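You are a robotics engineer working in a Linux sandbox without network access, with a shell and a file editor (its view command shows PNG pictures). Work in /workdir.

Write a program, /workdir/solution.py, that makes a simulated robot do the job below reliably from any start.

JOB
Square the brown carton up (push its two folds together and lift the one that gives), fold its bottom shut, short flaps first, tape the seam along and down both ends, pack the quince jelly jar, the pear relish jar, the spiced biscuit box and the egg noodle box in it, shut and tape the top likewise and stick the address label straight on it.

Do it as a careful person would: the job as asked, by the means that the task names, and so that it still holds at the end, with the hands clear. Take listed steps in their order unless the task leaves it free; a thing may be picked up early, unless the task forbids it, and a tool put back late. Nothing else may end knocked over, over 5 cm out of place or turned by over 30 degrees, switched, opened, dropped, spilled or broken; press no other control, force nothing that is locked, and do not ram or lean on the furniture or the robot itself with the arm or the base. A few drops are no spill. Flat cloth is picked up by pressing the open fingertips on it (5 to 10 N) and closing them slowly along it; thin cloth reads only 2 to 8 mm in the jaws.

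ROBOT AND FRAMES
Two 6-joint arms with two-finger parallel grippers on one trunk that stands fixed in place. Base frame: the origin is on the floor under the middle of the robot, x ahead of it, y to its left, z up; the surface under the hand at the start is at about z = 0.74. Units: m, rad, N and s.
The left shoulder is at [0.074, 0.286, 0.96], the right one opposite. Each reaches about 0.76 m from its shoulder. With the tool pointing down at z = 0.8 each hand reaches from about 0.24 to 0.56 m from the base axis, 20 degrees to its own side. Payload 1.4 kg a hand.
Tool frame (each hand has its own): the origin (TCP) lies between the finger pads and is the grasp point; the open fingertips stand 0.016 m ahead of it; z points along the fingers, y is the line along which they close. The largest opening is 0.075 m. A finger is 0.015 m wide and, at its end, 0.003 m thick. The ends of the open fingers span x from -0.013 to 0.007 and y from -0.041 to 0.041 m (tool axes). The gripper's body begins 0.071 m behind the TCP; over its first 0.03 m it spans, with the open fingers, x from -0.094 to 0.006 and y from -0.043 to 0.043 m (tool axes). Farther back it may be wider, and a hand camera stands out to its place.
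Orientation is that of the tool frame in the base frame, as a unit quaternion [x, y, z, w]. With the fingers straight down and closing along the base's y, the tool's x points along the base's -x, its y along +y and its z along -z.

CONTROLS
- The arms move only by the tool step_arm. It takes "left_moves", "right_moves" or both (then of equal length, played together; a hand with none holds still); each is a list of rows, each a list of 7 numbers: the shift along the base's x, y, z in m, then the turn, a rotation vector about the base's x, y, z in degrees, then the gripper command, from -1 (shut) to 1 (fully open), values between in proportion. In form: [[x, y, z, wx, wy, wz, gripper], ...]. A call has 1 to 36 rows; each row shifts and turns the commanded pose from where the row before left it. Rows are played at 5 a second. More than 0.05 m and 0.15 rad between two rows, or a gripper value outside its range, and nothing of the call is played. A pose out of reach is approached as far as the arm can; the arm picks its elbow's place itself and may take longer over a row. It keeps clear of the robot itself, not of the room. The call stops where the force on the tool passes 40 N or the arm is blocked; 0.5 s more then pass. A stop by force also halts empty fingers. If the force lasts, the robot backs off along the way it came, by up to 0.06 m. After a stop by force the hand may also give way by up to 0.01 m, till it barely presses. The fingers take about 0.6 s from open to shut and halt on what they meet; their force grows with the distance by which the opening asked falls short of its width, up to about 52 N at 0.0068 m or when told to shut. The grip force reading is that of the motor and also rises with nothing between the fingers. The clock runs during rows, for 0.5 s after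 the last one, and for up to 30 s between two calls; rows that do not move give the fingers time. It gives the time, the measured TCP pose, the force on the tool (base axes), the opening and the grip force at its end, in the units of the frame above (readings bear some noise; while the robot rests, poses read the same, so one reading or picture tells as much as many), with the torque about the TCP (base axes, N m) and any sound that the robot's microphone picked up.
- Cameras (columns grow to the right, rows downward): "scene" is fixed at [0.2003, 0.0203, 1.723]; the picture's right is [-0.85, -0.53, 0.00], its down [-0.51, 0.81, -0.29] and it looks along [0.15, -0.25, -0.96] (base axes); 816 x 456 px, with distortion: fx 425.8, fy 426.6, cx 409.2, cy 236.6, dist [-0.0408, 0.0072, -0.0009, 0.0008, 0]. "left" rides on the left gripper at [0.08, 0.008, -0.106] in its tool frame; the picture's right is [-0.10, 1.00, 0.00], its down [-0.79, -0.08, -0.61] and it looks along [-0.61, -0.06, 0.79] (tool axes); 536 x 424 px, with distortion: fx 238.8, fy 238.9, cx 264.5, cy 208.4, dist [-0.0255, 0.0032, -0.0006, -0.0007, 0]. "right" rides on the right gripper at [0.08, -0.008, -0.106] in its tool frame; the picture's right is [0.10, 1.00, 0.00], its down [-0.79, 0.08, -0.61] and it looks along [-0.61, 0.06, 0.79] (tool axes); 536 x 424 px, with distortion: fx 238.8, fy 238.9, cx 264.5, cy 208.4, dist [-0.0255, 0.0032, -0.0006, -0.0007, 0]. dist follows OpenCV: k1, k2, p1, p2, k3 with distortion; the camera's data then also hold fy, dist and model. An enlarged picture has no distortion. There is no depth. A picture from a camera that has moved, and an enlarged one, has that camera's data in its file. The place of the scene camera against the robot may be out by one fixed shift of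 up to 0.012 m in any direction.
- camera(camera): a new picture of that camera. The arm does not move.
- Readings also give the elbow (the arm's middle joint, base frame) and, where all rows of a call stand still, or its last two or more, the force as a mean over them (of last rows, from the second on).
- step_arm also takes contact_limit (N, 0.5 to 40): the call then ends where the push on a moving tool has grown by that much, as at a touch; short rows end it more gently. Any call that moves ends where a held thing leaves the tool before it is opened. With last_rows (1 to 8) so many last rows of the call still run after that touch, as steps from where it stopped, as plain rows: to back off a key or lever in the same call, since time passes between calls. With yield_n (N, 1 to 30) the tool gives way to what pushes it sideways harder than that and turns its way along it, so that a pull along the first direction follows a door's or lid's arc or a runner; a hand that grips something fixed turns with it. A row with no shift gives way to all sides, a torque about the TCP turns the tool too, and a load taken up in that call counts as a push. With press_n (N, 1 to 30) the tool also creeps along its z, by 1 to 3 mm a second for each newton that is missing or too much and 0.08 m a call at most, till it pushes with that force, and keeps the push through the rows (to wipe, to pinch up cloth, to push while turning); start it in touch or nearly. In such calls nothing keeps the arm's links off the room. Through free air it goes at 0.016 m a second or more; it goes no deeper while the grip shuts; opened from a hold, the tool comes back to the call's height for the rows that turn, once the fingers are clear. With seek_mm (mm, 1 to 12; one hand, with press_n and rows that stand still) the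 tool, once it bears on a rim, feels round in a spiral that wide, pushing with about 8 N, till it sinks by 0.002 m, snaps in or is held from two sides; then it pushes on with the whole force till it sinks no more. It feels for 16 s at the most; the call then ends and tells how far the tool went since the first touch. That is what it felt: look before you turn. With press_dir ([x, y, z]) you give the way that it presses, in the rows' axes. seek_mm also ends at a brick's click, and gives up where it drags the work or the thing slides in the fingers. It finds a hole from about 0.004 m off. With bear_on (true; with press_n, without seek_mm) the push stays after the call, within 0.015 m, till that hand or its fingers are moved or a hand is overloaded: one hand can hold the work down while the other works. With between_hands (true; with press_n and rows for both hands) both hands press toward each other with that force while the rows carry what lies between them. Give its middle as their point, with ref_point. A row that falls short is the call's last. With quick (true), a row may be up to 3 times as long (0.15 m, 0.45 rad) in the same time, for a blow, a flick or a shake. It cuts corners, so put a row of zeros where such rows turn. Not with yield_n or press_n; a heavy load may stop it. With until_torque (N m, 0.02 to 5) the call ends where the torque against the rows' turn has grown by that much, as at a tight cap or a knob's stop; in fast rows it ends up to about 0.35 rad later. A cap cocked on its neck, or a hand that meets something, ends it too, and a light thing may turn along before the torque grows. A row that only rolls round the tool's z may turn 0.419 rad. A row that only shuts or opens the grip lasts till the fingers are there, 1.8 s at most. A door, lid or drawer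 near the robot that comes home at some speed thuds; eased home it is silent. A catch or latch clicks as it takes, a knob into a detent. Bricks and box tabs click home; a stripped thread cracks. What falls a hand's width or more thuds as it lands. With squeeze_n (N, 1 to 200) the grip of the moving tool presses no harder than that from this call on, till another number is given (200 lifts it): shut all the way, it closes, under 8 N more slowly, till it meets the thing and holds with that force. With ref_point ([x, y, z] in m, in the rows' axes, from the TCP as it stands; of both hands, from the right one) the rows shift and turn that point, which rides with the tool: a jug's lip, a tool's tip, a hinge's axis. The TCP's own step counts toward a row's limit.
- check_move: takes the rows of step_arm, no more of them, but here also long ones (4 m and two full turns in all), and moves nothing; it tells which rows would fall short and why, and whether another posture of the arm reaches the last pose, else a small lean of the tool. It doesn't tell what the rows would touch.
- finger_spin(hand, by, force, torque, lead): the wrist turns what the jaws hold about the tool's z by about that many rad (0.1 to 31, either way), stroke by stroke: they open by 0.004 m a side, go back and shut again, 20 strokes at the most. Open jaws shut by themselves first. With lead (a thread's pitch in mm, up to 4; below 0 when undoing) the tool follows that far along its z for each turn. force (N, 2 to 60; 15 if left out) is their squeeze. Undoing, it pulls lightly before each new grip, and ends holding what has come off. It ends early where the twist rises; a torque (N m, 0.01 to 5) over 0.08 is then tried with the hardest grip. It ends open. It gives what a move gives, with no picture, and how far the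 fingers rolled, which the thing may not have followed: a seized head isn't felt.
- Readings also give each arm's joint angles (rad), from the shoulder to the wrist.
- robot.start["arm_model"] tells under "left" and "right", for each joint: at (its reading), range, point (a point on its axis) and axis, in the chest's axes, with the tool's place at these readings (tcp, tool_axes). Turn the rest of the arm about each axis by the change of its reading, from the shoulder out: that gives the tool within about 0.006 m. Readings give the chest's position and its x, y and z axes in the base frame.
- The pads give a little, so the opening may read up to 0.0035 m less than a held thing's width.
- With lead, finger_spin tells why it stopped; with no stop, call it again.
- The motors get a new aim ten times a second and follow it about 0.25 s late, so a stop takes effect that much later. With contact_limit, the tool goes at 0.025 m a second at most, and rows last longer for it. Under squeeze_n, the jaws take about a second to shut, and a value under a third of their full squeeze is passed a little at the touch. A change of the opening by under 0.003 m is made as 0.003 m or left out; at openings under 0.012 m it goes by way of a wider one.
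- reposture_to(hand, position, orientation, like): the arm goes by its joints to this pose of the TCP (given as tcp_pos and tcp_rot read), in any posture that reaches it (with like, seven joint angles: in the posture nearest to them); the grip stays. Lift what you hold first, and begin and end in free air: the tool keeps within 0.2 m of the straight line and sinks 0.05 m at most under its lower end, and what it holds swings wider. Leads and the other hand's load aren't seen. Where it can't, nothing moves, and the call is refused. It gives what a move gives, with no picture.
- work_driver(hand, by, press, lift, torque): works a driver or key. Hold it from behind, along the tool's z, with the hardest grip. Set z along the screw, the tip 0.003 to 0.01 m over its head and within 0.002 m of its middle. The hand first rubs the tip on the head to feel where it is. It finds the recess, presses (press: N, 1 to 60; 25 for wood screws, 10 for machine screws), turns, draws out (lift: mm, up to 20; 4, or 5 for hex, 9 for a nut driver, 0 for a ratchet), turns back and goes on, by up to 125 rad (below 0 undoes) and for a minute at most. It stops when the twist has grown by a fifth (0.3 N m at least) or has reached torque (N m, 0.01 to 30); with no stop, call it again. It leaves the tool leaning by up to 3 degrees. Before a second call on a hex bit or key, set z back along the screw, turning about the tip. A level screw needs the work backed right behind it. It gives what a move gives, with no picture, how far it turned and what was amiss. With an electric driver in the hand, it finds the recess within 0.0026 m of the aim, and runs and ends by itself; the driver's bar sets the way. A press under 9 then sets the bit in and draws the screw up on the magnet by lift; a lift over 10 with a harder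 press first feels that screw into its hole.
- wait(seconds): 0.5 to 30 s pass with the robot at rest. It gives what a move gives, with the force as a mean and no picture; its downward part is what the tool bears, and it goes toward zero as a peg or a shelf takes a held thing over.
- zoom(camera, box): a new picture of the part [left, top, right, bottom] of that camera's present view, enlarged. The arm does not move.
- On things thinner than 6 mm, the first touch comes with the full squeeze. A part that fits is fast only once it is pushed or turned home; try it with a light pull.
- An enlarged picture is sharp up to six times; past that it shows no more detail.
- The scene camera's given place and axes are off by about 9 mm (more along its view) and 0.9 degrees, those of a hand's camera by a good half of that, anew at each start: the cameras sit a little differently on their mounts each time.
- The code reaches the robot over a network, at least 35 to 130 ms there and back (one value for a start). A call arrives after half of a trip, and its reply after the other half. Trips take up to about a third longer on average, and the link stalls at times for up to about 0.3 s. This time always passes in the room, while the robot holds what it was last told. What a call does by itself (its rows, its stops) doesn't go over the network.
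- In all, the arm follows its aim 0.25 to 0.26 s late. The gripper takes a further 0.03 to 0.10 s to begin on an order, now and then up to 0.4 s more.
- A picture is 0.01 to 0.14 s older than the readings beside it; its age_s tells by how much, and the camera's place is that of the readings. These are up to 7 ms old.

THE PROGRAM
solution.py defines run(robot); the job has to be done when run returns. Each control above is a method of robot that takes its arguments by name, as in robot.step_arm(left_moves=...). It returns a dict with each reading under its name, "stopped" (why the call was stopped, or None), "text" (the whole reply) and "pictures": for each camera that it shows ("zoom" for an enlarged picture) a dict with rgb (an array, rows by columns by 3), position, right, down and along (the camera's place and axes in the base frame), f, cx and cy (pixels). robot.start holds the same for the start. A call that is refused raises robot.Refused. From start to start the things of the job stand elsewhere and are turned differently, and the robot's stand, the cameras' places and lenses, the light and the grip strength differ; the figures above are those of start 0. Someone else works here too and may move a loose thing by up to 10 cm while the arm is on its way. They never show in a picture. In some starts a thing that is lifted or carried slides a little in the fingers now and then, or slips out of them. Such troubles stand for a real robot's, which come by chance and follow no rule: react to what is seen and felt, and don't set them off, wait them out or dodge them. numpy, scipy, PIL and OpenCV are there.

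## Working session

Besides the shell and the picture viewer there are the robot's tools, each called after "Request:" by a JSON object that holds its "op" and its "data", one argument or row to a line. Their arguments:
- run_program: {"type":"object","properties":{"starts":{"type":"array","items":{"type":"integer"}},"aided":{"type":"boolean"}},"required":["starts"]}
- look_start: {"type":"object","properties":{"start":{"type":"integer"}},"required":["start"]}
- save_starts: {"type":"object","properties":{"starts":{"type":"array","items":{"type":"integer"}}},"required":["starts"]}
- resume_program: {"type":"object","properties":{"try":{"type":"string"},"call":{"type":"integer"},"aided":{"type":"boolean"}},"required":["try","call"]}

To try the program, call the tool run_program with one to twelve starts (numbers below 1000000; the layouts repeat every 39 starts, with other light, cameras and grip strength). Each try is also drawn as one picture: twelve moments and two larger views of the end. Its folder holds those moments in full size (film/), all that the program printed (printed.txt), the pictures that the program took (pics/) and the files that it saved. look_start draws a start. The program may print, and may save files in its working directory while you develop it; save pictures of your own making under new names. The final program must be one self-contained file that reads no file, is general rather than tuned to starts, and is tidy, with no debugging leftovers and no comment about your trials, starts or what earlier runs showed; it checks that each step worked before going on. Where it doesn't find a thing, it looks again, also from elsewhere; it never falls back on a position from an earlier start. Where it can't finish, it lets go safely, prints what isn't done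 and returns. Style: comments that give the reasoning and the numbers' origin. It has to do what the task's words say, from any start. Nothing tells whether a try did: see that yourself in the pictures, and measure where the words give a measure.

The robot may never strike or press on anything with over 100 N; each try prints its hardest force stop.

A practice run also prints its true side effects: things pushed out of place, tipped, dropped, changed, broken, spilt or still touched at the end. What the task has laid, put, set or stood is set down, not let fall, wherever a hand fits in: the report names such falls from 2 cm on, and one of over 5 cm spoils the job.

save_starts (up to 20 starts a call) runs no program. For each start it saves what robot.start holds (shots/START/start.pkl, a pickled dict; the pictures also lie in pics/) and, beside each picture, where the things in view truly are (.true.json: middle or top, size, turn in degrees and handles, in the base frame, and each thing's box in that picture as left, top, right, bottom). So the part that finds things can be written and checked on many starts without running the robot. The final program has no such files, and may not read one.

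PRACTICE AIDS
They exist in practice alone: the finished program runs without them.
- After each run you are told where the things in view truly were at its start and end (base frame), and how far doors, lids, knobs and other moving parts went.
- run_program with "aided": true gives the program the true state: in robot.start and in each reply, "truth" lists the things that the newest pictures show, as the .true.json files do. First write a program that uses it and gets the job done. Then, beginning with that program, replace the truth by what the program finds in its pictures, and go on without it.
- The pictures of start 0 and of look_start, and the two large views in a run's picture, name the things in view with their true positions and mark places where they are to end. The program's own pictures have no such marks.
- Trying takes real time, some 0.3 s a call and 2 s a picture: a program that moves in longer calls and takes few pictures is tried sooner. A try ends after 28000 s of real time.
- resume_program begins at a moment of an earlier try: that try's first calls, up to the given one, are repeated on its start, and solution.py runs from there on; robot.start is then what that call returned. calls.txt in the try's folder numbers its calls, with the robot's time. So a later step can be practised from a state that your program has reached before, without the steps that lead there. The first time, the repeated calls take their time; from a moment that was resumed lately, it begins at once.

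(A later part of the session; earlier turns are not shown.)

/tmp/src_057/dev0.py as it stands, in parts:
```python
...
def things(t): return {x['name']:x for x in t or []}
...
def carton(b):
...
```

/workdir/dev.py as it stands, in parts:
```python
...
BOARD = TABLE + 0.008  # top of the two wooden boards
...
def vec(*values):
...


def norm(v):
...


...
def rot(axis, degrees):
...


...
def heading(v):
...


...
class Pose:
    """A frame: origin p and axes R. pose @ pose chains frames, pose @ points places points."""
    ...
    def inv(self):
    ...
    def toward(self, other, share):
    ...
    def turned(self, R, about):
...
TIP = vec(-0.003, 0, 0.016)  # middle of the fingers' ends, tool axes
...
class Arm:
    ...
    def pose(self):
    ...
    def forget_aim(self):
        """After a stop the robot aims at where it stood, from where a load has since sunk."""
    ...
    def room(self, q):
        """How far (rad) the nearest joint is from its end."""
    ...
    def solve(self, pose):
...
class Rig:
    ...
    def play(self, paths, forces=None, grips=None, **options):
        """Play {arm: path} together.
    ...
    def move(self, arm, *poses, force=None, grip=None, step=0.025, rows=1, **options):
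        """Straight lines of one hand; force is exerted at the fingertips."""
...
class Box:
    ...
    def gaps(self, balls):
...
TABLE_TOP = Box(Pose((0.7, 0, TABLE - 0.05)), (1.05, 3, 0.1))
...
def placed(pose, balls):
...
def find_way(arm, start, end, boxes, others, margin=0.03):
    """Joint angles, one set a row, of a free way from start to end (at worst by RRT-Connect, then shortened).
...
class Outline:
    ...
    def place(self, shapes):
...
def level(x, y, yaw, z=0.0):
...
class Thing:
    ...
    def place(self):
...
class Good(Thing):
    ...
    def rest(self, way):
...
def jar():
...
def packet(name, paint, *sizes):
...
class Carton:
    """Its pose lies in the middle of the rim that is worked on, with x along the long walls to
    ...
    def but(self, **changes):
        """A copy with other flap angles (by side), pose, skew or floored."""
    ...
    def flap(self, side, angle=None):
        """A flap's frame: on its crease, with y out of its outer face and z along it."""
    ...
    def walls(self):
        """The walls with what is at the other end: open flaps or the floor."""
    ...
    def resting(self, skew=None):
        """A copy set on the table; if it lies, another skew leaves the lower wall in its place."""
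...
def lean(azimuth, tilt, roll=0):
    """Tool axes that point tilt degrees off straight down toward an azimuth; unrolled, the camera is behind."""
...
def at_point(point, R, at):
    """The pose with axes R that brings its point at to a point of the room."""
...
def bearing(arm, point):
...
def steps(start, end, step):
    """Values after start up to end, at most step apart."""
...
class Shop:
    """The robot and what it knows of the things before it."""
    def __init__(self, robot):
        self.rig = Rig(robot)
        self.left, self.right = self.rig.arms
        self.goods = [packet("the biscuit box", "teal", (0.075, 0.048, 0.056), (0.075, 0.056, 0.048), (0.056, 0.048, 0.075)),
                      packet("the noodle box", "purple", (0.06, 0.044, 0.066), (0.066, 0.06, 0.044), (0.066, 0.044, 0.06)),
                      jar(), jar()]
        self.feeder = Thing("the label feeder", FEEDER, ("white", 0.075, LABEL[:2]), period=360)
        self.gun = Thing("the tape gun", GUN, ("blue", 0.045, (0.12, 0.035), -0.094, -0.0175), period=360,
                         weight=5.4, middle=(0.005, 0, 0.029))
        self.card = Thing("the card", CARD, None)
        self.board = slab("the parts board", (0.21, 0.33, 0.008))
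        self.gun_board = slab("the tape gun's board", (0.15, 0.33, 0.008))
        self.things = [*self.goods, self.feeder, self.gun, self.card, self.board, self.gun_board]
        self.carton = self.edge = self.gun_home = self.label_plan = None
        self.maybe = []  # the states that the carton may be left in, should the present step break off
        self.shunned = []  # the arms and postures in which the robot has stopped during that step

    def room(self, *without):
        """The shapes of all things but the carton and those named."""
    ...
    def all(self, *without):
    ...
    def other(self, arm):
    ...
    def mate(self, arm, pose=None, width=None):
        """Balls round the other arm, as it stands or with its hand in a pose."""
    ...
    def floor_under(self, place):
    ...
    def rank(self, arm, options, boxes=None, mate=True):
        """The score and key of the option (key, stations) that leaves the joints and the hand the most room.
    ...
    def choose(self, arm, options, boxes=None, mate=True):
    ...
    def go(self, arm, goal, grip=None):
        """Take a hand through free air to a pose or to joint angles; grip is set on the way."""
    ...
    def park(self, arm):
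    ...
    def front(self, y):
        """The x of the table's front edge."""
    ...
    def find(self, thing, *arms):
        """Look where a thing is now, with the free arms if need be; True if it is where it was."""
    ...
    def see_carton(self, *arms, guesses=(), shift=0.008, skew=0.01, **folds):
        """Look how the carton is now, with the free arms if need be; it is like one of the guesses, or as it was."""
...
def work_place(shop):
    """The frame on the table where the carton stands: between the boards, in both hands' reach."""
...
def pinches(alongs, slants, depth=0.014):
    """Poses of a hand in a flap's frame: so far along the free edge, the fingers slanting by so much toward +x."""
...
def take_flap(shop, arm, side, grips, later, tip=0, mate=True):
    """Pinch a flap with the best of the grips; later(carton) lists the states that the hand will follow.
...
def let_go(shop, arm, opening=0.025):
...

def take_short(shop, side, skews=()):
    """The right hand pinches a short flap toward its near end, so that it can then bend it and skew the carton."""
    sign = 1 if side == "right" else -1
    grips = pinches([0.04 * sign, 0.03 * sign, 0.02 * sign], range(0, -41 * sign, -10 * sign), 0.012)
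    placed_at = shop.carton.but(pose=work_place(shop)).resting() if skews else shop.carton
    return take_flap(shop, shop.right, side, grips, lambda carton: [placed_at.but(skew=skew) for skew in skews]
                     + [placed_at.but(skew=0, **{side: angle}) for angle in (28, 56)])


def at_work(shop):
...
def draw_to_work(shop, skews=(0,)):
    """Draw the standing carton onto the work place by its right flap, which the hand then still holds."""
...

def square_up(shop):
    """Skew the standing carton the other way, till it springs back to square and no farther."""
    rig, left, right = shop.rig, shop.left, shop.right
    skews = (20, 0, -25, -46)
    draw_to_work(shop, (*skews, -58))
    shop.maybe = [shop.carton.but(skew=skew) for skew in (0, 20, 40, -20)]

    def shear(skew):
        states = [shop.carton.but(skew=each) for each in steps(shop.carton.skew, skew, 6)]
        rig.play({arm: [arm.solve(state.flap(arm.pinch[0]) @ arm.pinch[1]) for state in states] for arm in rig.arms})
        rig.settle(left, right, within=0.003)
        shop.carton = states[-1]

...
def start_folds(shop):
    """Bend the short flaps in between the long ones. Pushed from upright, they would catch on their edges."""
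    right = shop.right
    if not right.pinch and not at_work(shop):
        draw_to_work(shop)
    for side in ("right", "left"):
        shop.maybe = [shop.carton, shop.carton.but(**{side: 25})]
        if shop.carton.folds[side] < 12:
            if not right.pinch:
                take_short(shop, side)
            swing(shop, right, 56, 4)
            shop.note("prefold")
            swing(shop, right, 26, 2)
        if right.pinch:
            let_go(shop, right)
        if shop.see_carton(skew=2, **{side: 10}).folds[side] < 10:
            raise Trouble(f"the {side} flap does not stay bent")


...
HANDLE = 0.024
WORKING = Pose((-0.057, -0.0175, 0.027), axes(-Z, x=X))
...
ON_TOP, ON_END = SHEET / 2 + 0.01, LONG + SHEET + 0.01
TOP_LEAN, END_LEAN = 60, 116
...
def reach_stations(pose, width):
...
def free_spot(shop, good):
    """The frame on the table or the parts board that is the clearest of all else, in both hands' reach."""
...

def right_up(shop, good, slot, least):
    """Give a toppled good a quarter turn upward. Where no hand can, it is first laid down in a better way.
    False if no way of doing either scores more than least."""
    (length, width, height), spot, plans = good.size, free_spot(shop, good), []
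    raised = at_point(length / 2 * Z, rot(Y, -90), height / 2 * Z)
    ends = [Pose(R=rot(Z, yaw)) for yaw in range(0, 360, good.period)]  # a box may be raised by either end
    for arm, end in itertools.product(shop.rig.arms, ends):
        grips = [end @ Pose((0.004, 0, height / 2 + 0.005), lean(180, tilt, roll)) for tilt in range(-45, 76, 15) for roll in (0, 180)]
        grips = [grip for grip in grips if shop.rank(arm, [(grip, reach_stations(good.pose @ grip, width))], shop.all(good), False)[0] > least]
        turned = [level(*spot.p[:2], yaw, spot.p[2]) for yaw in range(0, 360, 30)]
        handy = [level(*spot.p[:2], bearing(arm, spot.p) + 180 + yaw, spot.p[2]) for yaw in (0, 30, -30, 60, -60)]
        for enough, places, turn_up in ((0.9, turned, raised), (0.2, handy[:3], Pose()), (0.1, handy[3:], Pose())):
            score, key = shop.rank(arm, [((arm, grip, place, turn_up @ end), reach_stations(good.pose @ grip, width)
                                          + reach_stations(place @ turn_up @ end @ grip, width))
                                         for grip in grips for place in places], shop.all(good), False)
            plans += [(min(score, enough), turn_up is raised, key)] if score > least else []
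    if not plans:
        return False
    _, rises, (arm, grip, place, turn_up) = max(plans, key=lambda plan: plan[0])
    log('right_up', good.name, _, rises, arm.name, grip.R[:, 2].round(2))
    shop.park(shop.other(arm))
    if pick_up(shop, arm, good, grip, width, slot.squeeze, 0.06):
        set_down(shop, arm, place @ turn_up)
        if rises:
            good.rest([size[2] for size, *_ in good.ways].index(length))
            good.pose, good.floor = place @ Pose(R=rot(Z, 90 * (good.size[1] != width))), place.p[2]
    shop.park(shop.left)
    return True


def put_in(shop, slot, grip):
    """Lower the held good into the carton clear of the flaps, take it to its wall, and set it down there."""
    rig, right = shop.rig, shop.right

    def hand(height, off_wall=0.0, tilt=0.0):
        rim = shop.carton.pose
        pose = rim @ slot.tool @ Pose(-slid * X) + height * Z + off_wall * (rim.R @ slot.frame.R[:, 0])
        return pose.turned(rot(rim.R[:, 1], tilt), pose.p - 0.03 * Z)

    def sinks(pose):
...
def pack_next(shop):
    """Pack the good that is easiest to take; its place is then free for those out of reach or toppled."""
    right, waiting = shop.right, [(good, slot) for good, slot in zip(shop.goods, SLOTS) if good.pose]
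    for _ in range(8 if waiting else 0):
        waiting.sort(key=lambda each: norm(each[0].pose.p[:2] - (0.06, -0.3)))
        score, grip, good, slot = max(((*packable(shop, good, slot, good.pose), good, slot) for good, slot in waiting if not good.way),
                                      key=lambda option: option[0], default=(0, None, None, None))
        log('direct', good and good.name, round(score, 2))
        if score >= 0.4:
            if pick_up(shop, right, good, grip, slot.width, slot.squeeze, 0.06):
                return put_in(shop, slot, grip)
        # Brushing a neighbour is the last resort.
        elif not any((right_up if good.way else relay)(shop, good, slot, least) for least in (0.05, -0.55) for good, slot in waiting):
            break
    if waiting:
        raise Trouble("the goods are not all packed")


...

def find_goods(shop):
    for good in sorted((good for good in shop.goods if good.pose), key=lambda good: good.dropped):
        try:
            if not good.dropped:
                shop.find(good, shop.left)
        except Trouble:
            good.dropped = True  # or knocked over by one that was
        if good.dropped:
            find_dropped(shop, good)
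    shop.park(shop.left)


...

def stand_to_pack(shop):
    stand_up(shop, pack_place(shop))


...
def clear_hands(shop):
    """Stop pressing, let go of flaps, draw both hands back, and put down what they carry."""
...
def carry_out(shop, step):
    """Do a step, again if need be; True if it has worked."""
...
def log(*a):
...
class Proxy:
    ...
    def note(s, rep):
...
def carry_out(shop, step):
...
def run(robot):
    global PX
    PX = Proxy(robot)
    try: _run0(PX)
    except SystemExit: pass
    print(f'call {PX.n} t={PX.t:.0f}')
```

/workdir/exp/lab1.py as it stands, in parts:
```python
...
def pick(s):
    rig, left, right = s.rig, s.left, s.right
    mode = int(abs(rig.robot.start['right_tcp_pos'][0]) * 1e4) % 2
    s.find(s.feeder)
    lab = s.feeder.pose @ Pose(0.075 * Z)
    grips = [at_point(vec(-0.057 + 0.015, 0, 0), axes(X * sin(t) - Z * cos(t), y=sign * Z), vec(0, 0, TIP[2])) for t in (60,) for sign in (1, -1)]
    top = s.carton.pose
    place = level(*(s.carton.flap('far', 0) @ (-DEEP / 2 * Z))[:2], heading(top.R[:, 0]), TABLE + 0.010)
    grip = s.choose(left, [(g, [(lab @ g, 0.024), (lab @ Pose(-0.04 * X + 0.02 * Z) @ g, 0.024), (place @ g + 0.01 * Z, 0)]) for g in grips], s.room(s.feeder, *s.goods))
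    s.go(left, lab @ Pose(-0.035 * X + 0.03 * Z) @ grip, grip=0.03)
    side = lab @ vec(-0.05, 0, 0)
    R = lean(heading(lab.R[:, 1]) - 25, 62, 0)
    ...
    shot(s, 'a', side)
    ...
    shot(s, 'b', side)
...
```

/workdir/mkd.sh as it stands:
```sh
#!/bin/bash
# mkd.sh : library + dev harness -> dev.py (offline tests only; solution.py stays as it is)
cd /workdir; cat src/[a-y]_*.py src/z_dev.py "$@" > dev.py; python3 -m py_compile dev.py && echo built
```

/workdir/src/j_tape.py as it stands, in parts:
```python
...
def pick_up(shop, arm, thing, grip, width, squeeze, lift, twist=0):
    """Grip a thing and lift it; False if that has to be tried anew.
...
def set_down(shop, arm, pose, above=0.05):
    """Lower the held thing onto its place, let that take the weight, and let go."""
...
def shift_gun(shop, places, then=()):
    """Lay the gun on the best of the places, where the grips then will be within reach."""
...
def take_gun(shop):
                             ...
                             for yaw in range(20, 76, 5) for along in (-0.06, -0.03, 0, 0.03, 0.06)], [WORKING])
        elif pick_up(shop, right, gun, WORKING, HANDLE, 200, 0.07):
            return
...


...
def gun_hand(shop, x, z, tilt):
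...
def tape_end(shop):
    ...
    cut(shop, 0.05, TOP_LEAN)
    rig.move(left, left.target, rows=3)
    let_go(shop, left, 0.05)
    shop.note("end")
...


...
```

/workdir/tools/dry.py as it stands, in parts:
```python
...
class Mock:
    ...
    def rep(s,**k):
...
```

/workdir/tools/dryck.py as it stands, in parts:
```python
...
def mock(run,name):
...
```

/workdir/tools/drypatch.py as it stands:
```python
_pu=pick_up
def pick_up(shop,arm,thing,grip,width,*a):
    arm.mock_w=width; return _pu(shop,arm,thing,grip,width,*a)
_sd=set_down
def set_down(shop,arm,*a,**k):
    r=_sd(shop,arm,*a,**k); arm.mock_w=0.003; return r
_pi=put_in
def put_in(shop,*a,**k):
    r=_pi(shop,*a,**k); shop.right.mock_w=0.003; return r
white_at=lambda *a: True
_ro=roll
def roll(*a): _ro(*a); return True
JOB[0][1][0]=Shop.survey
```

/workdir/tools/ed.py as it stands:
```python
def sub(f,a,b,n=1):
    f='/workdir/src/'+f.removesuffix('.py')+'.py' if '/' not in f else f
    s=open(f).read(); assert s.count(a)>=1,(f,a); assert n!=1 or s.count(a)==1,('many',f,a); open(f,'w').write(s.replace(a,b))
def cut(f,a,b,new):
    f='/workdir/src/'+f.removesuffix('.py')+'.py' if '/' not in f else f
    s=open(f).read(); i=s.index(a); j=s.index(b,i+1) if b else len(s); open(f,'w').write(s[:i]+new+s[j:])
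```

```bash
cd /workdir && python3 - <<'E'
exec(open('/workdir/tools/ed.py').read())
sub('j_tape','pick_up(shop, right, gun, WORKING, HANDLE, 200, 0.07)','pick_up(shop, right, gun, WORKING, HANDLE, 200, 0.055)')
sub('j_tape','''    rig.move(left, left.target, rows=3)
    let_go(shop, left, 0.05)''','''    let_go(shop, left, 0.05)''')
cut('i_flaps','def take_short(','def square_up(','''def take_short(shop, side, later):
    """The right hand pinches a short flap toward its near end, from where it can follow the later states of the carton."""
    sign = 1 if side == "right" else -1
    grips = pinches([0.04 * sign, 0.03 * sign, 0.02 * sign], range(0, -41 * sign, -10 * sign), 0.012)
    return take_flap(shop, shop.right, side, grips, lambda carton: later)


def bent(carton, side):
    return [carton.but(skew=0, **{side: angle}) for angle in (28, 56)]


def stands_on(shop, place):
    off = place.inv() @ shop.carton.pose
    return norm(off.p[:2]) < 0.012 and abs(heading(off.R[:, 0])) < 4


def draw_to(shop, place, skews=(0,), bend=True):
    """Draw the standing carton onto a place by its right flap, which the hand then still holds, to skew or bend it."""
    right, end = shop.right, shop.carton.but(pose=place).resting()
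    take_short(shop, "right", [end.but(skew=skew) for skew in skews] + bend * bent(end, "right"))
    for _ in range(3):
        if stands_on(shop, place):
            break
        start, end = shop.carton, shop.carton.but(pose=place).resting()
        shop.maybe = [start.but(pose=start.pose.toward(end.pose, share)) for share in (1, 0.5, 0)]
        lag = start.flap("right").inv() @ right.target
        shop.rig.move(right, *(start.but(pose=start.pose.toward(end.pose, share)).flap("right") @ lag
                               for share in steps(0, 1, 0.15)), step=0.012)
        shop.see_carton(guesses=[end], skew=0.01 if end.floored else 3, right=3)


''')
sub('i_flaps','draw_to_work(shop, (*skews, -58))','draw_to(shop, work_place(shop), (*skews, -58))')
sub('i_flaps','''    if not right.pinch and not at_work(shop):
        draw_to_work(shop)''','''    if not right.pinch and not stands_on(shop, work_place(shop)):
        draw_to(shop, work_place(shop))''')
sub('i_flaps','take_short(shop, side)\n','take_short(shop, side, bent(shop.carton, side))\n')
sub('k_pack','''        grips = [end @ Pose((0.004, 0, height / 2 + 0.005), lean(180, tilt, roll)) for tilt in range(-45, 76, 15) for roll in (0, 180)]
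''','''        # As a jar is round, the hand may also lean across it.
        grips = [end @ Pose((0.004, 0, height / 2), rot(X, across)) @ Pose((0.005 + 0.0002 * abs(across)) * Z, lean(180, tilt, roll))
                 for across in ((0,) if len(ends) > 1 else (0, 15, -15)) for tilt in range(-45, 76, 15) for roll in (0, 180)]
''')
sub('k_pack','''def put_in(''','''def make_room(shop, goods):
    """Draw the carton away from goods that lie close to it, round the right arm's base, so that it stays endwise to that.
    False if there are none, or if it cannot go 2 cm farther off."""
    balls = np.vstack([placed(good.pose, good.balls) for good in goods])

    def gap(carton):
        return min(wall.gaps(balls).min() for wall in carton.walls)

    def clear(carton):
        floor = carton.walls[-1].balls()
        return (min(shape.gaps(floor).min() for shape in shop.room()) > 0.01
                and carton.pose.p[0] > shop.front(carton.pose.p[1]) + 0.085 and abs(bearing(shop.right, carton.pose.p)) < 25)

    cartons = [shop.carton]
    for step in (-3, 3):
        cartons += itertools.takewhile(clear, (shop.carton.but(pose=shop.carton.pose.turned(rot(Z, step * k), vec(0.06, -0.3, 0)))
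                                               for k in range(1, 8)))
    best = max(cartons, key=gap)
    log('ROOM', round(gap(shop.carton), 3), round(gap(best), 3), best.pose.p.round(3))
    if gap(shop.carton) > 0.08 or gap(best) < gap(shop.carton) + 0.02:
        return False
    draw_to(shop, best.pose, bend=False)
    let_go(shop, shop.right)
    shop.see_carton()
    shop.maybe = []
    return True


def put_in(''')
cut('k_pack','''        # Brushing a neighbour is the last resort.''','''    if waiting:''','''        # Brushing a neighbour is the last resort.
        elif not (brought(0.05) or make_room(shop, [good for good, _ in waiting]) or brought(-0.55)):
            break
''')
sub('k_pack','''    for _ in range(8 if waiting else 0):''','''
    def brought(least):
        return any((right_up if good.way else relay)(shop, good, slot, least) for good, slot in waiting)

    for _ in range(8 if waiting else 0):''')
E
./mkd.sh; cat > /tmp/jarmc.py <<'E'
exec(open('/workdir/tools/dryck.py').read()); Mock.reposture_to=lambda s,**k: s.rep()
import time
def trial(a):
    run,k,way,x,y,yaw,alone=a
    s=mock(run,'find_goods' if not glob.glob(f'/workdir/runs/{run}/ck_*_stand_to_pack.pkl') else 'stand_to_pack')
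    goods=[packet("the biscuit box", "teal", (0.075, 0.048, 0.056), (0.075, 0.056, 0.048), (0.056, 0.048, 0.075)),packet("the noodle box", "purple", (0.06, 0.044, 0.066), (0.066, 0.06, 0.044), (0.066, 0.044, 0.06)),jar(),jar()]
    for g,o in zip(goods,s.goods): g.pose,g.floor=o.pose,o.floor
    s.goods=goods; s.things[:4]=goods
    for t in s.things: t.dropped=False
    g=s.goods[k]; g.rest(way); g.floor=s.floor_under((x,y)); g.pose=level(x,y,yaw,g.floor)
    for o in s.goods:
        if o is not g and (alone or norm(o.pose.p[:2]-(x,y))<0.075): o.pose=None
    if min(b.gaps(placed(g.pose,g.balls)).min() for b in s.carton.shapes+s.feeder.shapes+s.card.shapes)<0 or x<s.front(y)+0.01: return a,'x',0,[]
    buf=io.StringIO(); t=time.time()
    try:
        with contextlib.redirect_stdout(buf):
            s.park(s.right); s.park(s.left)
            for _ in range(4): pack_next(s)
            start_folds(s)
        r='ok' if not any(g.pose for g in s.goods) else 'left'
    except Exception as e: r='ERR '+(str(e) if type(e).__name__=='Trouble' else traceback.format_exc()[-400:])
    L=buf.getvalue().split('\n')
    if '-v' in sys.argv: print('\n'.join(l[:200] for l in L if not l.startswith('NOTE')))
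    return a,r,round(time.time()-t),[l[:60] for l in L if l.startswith(('right_up','ROOM'))]
import multiprocessing as mp, glob
if '-v' in sys.argv: print(trial(eval(sys.argv[2])))
else:
    rng=np.random.default_rng(int(sys.argv[1])); runs=['055_start45','056_start94','056_start116','056_start81']
    cases=[('055_start45',2,1,0.516,-0.104,42,True)]+[(str(rng.choice(runs)),2,1,round(rng.uniform(0.3,0.62),2),round(rng.uniform(-0.2,0.12),2),int(rng.uniform(-180,180)),True) for _ in range(int(sys.argv[2]))]
    c=collections.Counter()
    for r in mp.get_context('fork').Pool(2).imap(trial,cases):
        c[r[1][:40]]+=1
        if r[1]!='x' and (r[1]!='ok' or any('ROOM' in l for l in r[3])): print(r,flush=True)
    print(c)
E
export OMP_NUM_THREADS=1; time python3 /tmp/jarmc.py 1 70 | cut -c1-330
```

```text
built
(('055_start45', 2, 1, 0.516, -0.104, 42, True), 'ok', 3, ['ROOM 0.015 0.103 [ 0.417 -0.305  0.843]', 'ROOM 0.103 0.103 [ 0.417 -0.305  0.843]', 'right_up a jar -0.15126165357827662 False right [ 0.26  0.25', 'right_up a jar 0.9 True left [-0.71 -0.18 -0.68]'])
(('056_start94', 2, 1, 0.53, -0.03, -80, True), 'ERR the goods are not all packed', 0, ['ROOM 0.125 0.193 [ 0.412 -0.326  0.843]'])
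(('056_start116', 2, 1, 0.46, 0.04, -126, True), 'ok', 2, ['ROOM 0.155 0.294 [ 0.385 -0.362  0.843]', 'right_up a jar -0.4768857421705764 False left [ 0.    0.26 -', 'right_up a jar 0.9 True left [-0.5   0.   -0.87]'])
(('056_start81', 2, 1, 0.56, -0.14, -150, True), 'ok', 1, ['ROOM 0.049 0.142 [ 0.386 -0.36   0.843]', 'right_up a jar 0.9 True right [-0.71  0.18 -0.68]'])
(('055_start45', 2, 1, 0.58, 0.08, -10, True), 'ERR the goods are not all packed', 0, ['ROOM 0.216 0.3 [ 0.417 -0.305  0.843]'])
(('056_start81', 2, 1, 0.42, -0.1, 68, True), 'ok', 3, ['ROOM 0.029 0.157 [ 0.386 -0.36   0.843]', 'right_up a jar 0.2 False left [ 0.   -0.26 -0.97]', 'right_up a jar 0.2823200565268925 True right [-0.5   0.   -0'])
(('056_start94', 2, 1, 0.47, -0.14, 178, True), 'ok', 1, ['ROOM 0.031 0.095 [ 0.412 -0.326  0.843]', 'right_up a jar 0.9 True right [-0.71 -0.18 -0.68]'])
(('055_start45', 2, 1, 0.37, -0.11, -66, True), 'ok', 2, ['ROOM 0.011 0.078 [ 0.417 -0.305  0.843]', 'right_up a jar 0.2 False right [ 0.  0. -1.]', 'right_up a jar 0.9 True left [-0.71  0.18 -0.68]'])
(('055_start45', 2, 1, 0.4, -0.02, 169, True), 'ok', 3, ['ROOM 0.111 0.187 [ 0.417 -0.305  0.843]', 'right_up a jar -0.37293702057204187 False right [ 0.   -0.26', 'right_up a jar 0.282320056526911 True left [-0.5  -0.22 -0.8'])
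(('056_start81', 2, 1, 0.62, 0.04, -50, True), 'ERR the goods are not all packed', 0, ['ROOM 0.219 0.338 [ 0.386 -0.36   0.843]'])
(('056_start116', 2, 1, 0.31, -0.04, 169, True), 'ERR the goods are not all packed', 4, ['right_up a jar 0.2 False left [ 0.  0. -1.]', 'right_up a jar 0.2 False left [ 0.  0. -1.]', 'right_up a jar 0.2 False left [ 0.  0. -1.]', 'right_up a jar 0.2 False left [ 0.  0. -1.]', 'right_up a jar 0.2 False left [ 0.  0. -1.]', 'right
(('056_start116', 2, 1, 0.59, -0.19, -70, True), 'ERR the goods are not all packed', 3, ['right_up a jar 0.2 False right [-0.5   0.22 -0.84]', 'right_up a jar 0.2 False right [ 0.  0. -1.]', 'right_up a jar 0.2 False right [ 0.  0. -1.]', 'right_up a jar 0.2 False right [ 0.  0. -1.]', 'right_up a jar 0.2 False right [ 0.  0. -1
(('055_start45', 2, 1, 0.56, 0.0, -49, True), 'ok', 2, ['ROOM 0.128 0.204 [ 0.417 -0.305  0.843]', 'right_up a jar -0.07270505248978232 False right [ 0.    0.26', 'right_up a jar 0.282320056526911 True right [-0.5  -0.22 -0.'])
(('056_start116', 2, 1, 0.54, -0.19, -19, True), 'ERR the goods are not all packed', 3, ['right_up a jar 0.1 False right [ 0.26 -0.25 -0.93]', 'right_up a jar 0.2 False right [ 0.  0. -1.]', 'right_up a jar 0.2 False right [ 0.  0. -1.]', 'right_up a jar 0.2 False right [ 0.  0. -1.]', 'right_up a jar 0.2 False right [ 0.  0. -1
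(('055_start45', 2, 1, 0.47, -0.0, -167, True), 'ERR the goods are not all packed', 0, ['ROOM 0.122 0.205 [ 0.417 -0.305  0.843]'])
(('055_start45', 2, 1, 0.6, -0.15, 3, True), 'ERR the goods are not all packed', 0, ['ROOM 0.069 0.092 [ 0.417 -0.305  0.843]', 'ROOM 0.092 0.092 [ 0.417 -0.305  0.843]'])
(('056_start116', 2, 1, 0.53, -0.11, -131, True), 'ok', 1, ['ROOM 0.037 0.163 [ 0.385 -0.362  0.843]', 'right_up a jar 0.631758030698212 True right [-0.71  0.   -0.'])
Counter({'x': 32, 'ok': 31, 'ERR the goods are not all packed': 8})
real	0m36.754s
user	1m10.734s
sys	0m0.133s
```

```bash
cd /workdir && python3 - <<'E'
exec(open('/workdir/tools/ed.py').read())
cut('k_pack','def right_up(','def make_room(','''def right_up(shop, good, slot, least):
    """Give a toppled good a quarter turn upward. Where no hand can, it is first laid down in a better way, even twice.
    False if no way of doing so scores more than least."""
    (length, width, height), spot, boxes = good.size, free_spot(shop, good), shop.all(good)
    raised = at_point(length / 2 * Z, rot(Y, -90), height / 2 * Z)
    places = [spot @ Pose(R=rot(Z, yaw)) for yaw in range(0, 360, 30)]
    # A box may be raised by either end. As a jar is round, the hand may also lean across it.
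    ends, leans = ((0, 180), (0,)) if good.period == 180 else ((0,), (0, 15, -15))
    holds = [(arm, Pose(R=rot(Z, end)),
              Pose((0.004, 0, height / 2), rot(X, across)) @ Pose((0.005 + 0.0002 * abs(across)) * Z, lean(180, tilt, roll)))
             for across in leans for arm in shop.rig.arms for end in ends for tilt in range(-45, 76, 15) for roll in (0, 180)]

    def scores(pose, lying=True):
        return np.minimum(0.9, [shop.rank(arm, [(grip, reach_stations(pose @ (end if lying else raised) @ grip, width))], boxes, False)[0]
                                for arm, end, grip in holds])

    # Tables of places by holds. A way scores as its worst move does, and 0.15 less for each move more.
    now, lying, upright = scores(good.pose), np.array([scores(place) for place in places]), np.array([scores(place, False) for place in places])
    onward = upright
    for _ in range(2):
        worth = np.minimum(lying, onward.max(0)).max(1) - 0.15
        onward = np.vstack([upright, np.minimum(lying, worth[:, None])])
    ways = np.minimum(now, onward)
    if ways.max() <= least:
        return False
    row, column = np.unravel_index(ways.argmax(), ways.shape)
    (arm, end, grip), place, rises = holds[column], places[row % len(places)], row < len(places)
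    log('right_up', good.name, round(ways.max(), 2), rises, arm.name, grip.R[:, 2].round(2))
    shop.park(shop.other(arm))
    if pick_up(shop, arm, good, end @ grip, width, slot.squeeze, 0.06):
        set_down(shop, arm, place @ raised @ end if rises else place)
        if rises:
            good.rest([size[2] for size, *_ in good.ways].index(length))
            good.pose, good.floor = place @ Pose(R=rot(Z, 90 * (good.size[1] != width))), place.p[2]
    shop.park(shop.left)
    return True


''')
E
./mkd.sh; export OMP_NUM_THREADS=1; time python3 /tmp/jarmc.py 1 70 | cut -c1-330
```

```text
built
(('055_start45', 2, 1, 0.516, -0.104, 42, True), 'ok', 5, ['ROOM 0.015 0.103 [ 0.417 -0.305  0.843]', 'right_up a jar 0.75 False right [ 0.26 -0.   -0.97]', 'right_up a jar 0.9 True left [-0.71  0.   -0.71]'])
(('056_start94', 2, 1, 0.53, -0.03, -80, True), 'ERR the goods are not all packed', 3, ['ROOM 0.125 0.193 [ 0.412 -0.326  0.843]'])
(('056_start116', 2, 1, 0.46, 0.04, -126, True), 'ok', 7, ['ROOM 0.155 0.294 [ 0.385 -0.362  0.843]', 'right_up a jar -0.48 False left [ 0.    0.26 -0.97]', 'right_up a jar 0.75 False left [ 0.5  -0.   -0.87]', 'right_up a jar 0.9 True left [-0.71  0.   -0.71]'])
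(('056_start81', 2, 1, 0.56, -0.14, -150, True), 'ok', 4, ['ROOM 0.049 0.142 [ 0.386 -0.36   0.843]', 'right_up a jar 0.9 True right [-0.71  0.18 -0.68]'])
(('055_start45', 2, 1, 0.58, 0.08, -10, True), 'ok', 8, ['ROOM 0.216 0.3 [ 0.417 -0.305  0.843]', 'right_up a jar -0.3 False left [ 0.5   0.22 -0.84]', 'right_up a jar 0.44 False left [ 0.26 -0.   -0.97]', 'right_up a jar 0.59 True left [-0.71  0.   -0.71]'])
(('056_start81', 2, 1, 0.42, -0.1, 68, True), 'ok', 6, ['ROOM 0.029 0.157 [ 0.386 -0.36   0.843]', 'right_up a jar 0.75 False right [ 0.5  -0.   -0.87]', 'right_up a jar 0.9 True right [-0.71  0.18 -0.68]'])
(('056_start94', 2, 1, 0.47, -0.14, 178, True), 'ok', 4, ['ROOM 0.031 0.095 [ 0.412 -0.326  0.843]', 'right_up a jar 0.9 True right [-0.71 -0.18 -0.68]'])
(('055_start45', 2, 1, 0.4, -0.02, 169, True), 'ok', 6, ['ROOM 0.111 0.187 [ 0.417 -0.305  0.843]', 'right_up a jar -0.37 False right [ 0.   -0.26 -0.97]', 'right_up a jar 0.59 True left [-0.71  0.   -0.71]'])
(('056_start81', 2, 1, 0.62, 0.04, -50, True), 'ERR the goods are not all packed', 3, ['ROOM 0.219 0.338 [ 0.386 -0.36   0.843]'])
(('055_start45', 2, 1, 0.56, 0.0, -49, True), 'ok', 7, ['ROOM 0.128 0.204 [ 0.417 -0.305  0.843]', 'right_up a jar -0.02 False right [ 0.26  0.25 -0.93]', 'right_up a jar 0.13 False left [ 0.  0. -1.]', 'right_up a jar 0.28 True left [-0.5   0.   -0.87]'])
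(('055_start45', 2, 1, 0.47, -0.0, -167, True), 'ERR the goods are not all packed', 2, ['ROOM 0.122 0.205 [ 0.417 -0.305  0.843]'])
(('055_start45', 2, 1, 0.6, -0.15, 3, True), 'ok', 5, ['ROOM 0.069 0.092 [ 0.417 -0.305  0.843]', 'right_up a jar 0.68 False right [ 0.5   0.22 -0.84]', 'right_up a jar 0.9 True left [-0.71 -0.18 -0.68]'])
(('056_start116', 2, 1, 0.53, -0.11, -131, True), 'ok', 4, ['ROOM 0.037 0.163 [ 0.385 -0.362  0.843]', 'right_up a jar 0.55 True right [-0.87  0.13 -0.48]'])
Counter({'ok': 36, 'x': 32, 'ERR the goods are not all packed': 3})
real	1m31.963s
user	2m56.430s
sys	0m0.186s
```

```bash
cd /workdir && python3 - <<'E'
s=open('/tmp/jarmc.py').read()
i=s.index("    cases=[('055"); j=s.index("    c=collections")
s=s[:i]+"""    cases=[]
    for _ in range(int(sys.argv[2])):
        k=int(rng.integers(0,4)); way=int(rng.integers(0,3 if k<2 else 2))
        cases.append((str(rng.choice(runs)),k,way,round(rng.uniform(0.33,0.58),2),round(rng.uniform(-0.16,0.1),2),int(rng.uniform(-180,180)) if way or k<2 else 0,bool(rng.random()<0.4)))
"""+s[j:]
s=s.replace("(r[1]!='ok' or any('ROOM' in l for l in r[3]))","r[1]!='ok'")
open('/tmp/goodmc.py','w').write(s)
E
export OMP_NUM_THREADS=1; time python3 /tmp/goodmc.py 2 100 | cut -c1-330
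```

```text
(('055_start45', 0, 1, 0.52, 0.07, 151, True), 'ERR the goods are not all packed', 2, ['ROOM 0.185 0.275 [ 0.417 -0.305  0.843]'])
Counter({'ok': 64, 'x': 35, 'ERR the goods are not all packed': 1})
real	1m59.651s
user	3m55.161s
sys	0m0.232s
```

```bash
cd /workdir && cat > exp/gun.py <<'E'


def push_gun(shop, by):
    right, gun = shop.right, shop.gun
    def hand(R, share, gap=0.0):
        frame = gun.pose @ Pose(R=rot(Z, by * share))
        return at_point(frame @ vec(-0.125, HANDLE / 2 + 0.004 + gap - 0.0175, 0.026), R, TIP)
    leans = (lean(bearing(right, gun.pose.p) + azimuth, tilt, roll) for azimuth in (-60, -40, -20) for tilt in (25, 40, 50, 60) for roll in (-90, 0, 90))
    R = shop.choose(right, [(R, [(hand(R, 0, 0.015), 0, *gun.shapes), (hand(R, 0, 0.015) + 0.05 * Z, 0), (hand(R, 1), 0), (hand(R, 1, 0.02) + 0.06 * Z, 0)]) for R in leans],
                    shop.all(gun, shop.gun_board))
    shop.go(right, hand(R, 0, 0.015) + 0.05 * Z, grip=0)
    shop.rig.move(right, hand(R, 0, 0.015), *(hand(R, share) for share in np.linspace(0, 1, 9)), hand(R, 1, 0.02), step=0.008)
    shop.rig.move(right, right.target + 0.06 * Z)
    gun.pose = gun.pose @ Pose(R=rot(Z, by))
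    shop.park(right)


def run(robot):
    global PX
    PX = Proxy(robot); shop = Shop(PX); right = shop.right
    rng = np.random.default_rng(int(1e6 * abs(robot.start['left_tcp_pos'][0] + robot.start['right_tcp_pos'][1])))
    try:
        carry_out(shop, Shop.survey); carry_out(shop, take_gun); carry_out(shop, lay_gun_down)
        P = shop.gun.pose
        def rep(tag): print(tag, shop.gun.place.round(3) if shop.gun.pose else None, shop.gun.floor)
        for trial in range(4):
            try:
                if trial % 2:
                    take_gun(shop); row = int(rng.integers(5, 12)); real = shop.carton
                    shop.carton = Carton(work_place(shop), 0, True).but(left=90, right=90, near=90, far=90).resting()
                    try: path = find_way(right, right.goal, right.solve(gun_hand(shop, ON_END + 0.04, 0.03, END_LEAN)), [TABLE_TOP, *shop.all()], shop.mate(right))
                    finally: shop.carton = real
                    shop.rig.play({right: path[:row]}); shop.note('predrop', right.pose.p); fell = right.pose @ right.hold
                    shop.rig.play({right: [right.goal]}, grips={right: 0.05}); shop.rig.play({right: [right.goal] * 3}, grips={right: 0.05})
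                    right.forget_aim(); clear_hands(shop); shop.find(shop.gun, right)
                    rep(f'dropped at row {row} from {fell.p.round(3)} tilt {math.degrees(math.acos(fell.R[2, 2])):.0f} (taken at {P.p[:2].round(3)} {heading(P.R[:, 0]):.0f})')
                else:
                    at = P @ vec(rng.uniform(-0.02, 0.02), -rng.uniform(0.07, 0.11) - 0.02 * trial, 0); yaw = heading(P.R[:, 0]) + rng.uniform(-5, 20)
                    yaw0 = bearing(right, at) + 35
                    for _ in range(3):
                        shift_gun(shop, [level(*at[:2], yaw0, BOARD)])
                        if norm(shop.gun.pose.p[:2] - at[:2]) < 0.01: break
                    shop.find(shop.gun, right); push_gun(shop, yaw - shop.gun.place[2]); shop.find(shop.gun, right)
                    rep(f'staged {(at - P.p)[:2].round(2)}')
            except Trouble as e:
                print('staging:', e); clear_hands(shop)
            shop.note('state', shop.gun.pose.p)
            ok = carry_out(shop, take_gun); print('  recovered' if ok else '  FAILED')
            if not ok: break
            carry_out(shop, lay_gun_down); P = shop.gun.pose
        print('returned', carry_out(shop, return_gun)); carry_out(shop, park_both)
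    except SystemExit: pass
    print(f'call {PX.n} t={PX.t:.0f}')
E
./mkd.sh; export OMP_NUM_THREADS=1; time python3 tools/dry.py | cut -c1-220
```

```text
built
ok 39 of 39 time 1163
<pin_lower_flap:1661 push_folds:1700> median 1.11 worst 0.44(23) 0.52(11) 0.55(16) 1.0(15) 1.0(24)
<take_flap:1769 take_short:1837> median 0.68 worst -0.34(31) 0.09(0) 0.09(1) 0.09(2) 0.09(3)
<take_flap:1769 square_up:1881> median 1.15 worst 0.6(16) 0.86(24) 0.91(15) 0.91(23) 0.94(2)
<press_shorts:1950 fold_shut:2009> median 0.58 worst 0.39(11) 0.58(0) 0.58(0) 0.58(1) 0.58(1)
<take_flap:1769 fold_long:1984> median 1.0 worst 0.47(6) 0.47(11) 0.64(4) 0.64(21) 0.64(35)
<choose_both:2359 swivel:2387> median 1.18 worst 0.83(23) 0.87(16) 1.0(11) 1.03(0) 1.03(0)
<choose_both:2359 lay_over:2465> median 1.32 worst 0.73(11) 1.04(23) 1.13(18) 1.13(36) 1.15(0)
label median 1.08 worst 0.59(20) 0.73(36) 0.76(23) 0.77(31) 0.78(1)
relay median 0.8 worst 0.51(25) 0.68(6) 0.8(1) 0.8(1) 0.8(1)
real	8m27.429s
user	16m40.982s
sys	0m0.308s
```

```bash
cd /workdir && cat /tmp/src_057/[a-y]_*.py /tmp/src_057/z_dev.py > /tmp/dev057.py; export OMP_NUM_THREADS=1; SOL=/tmp/dev057.py python3 tools/dry.py 31 0 | cut -c1-200 | grep -E "short|ok"; python3 tools/dry.py 31 0 | cut -c1-200 | grep -E "short|ok"; ./mk.sh exp/gun.py
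```

```text
ok 2 of 2 time 1188
<take_flap:1738 take_short:1807> median 0.6 worst -0.34(31) 0.09(0) 0.09(31) 0.51(31) 0.68(0)
<press_shorts:1917 fold_shut:1976> median 0.58 worst 0.58(0) 0.58(0) 0.58(31) 0.58(31)
ok 2 of 2 time 1165
<take_flap:1769 take_short:1837> median 0.6 worst -0.34(31) 0.09(0) 0.09(31) 0.51(31) 0.68(0)
<press_shorts:1950 fold_shut:2009> median 0.58 worst 0.58(0) 0.58(0) 0.58(31) 0.58(31)
built
```

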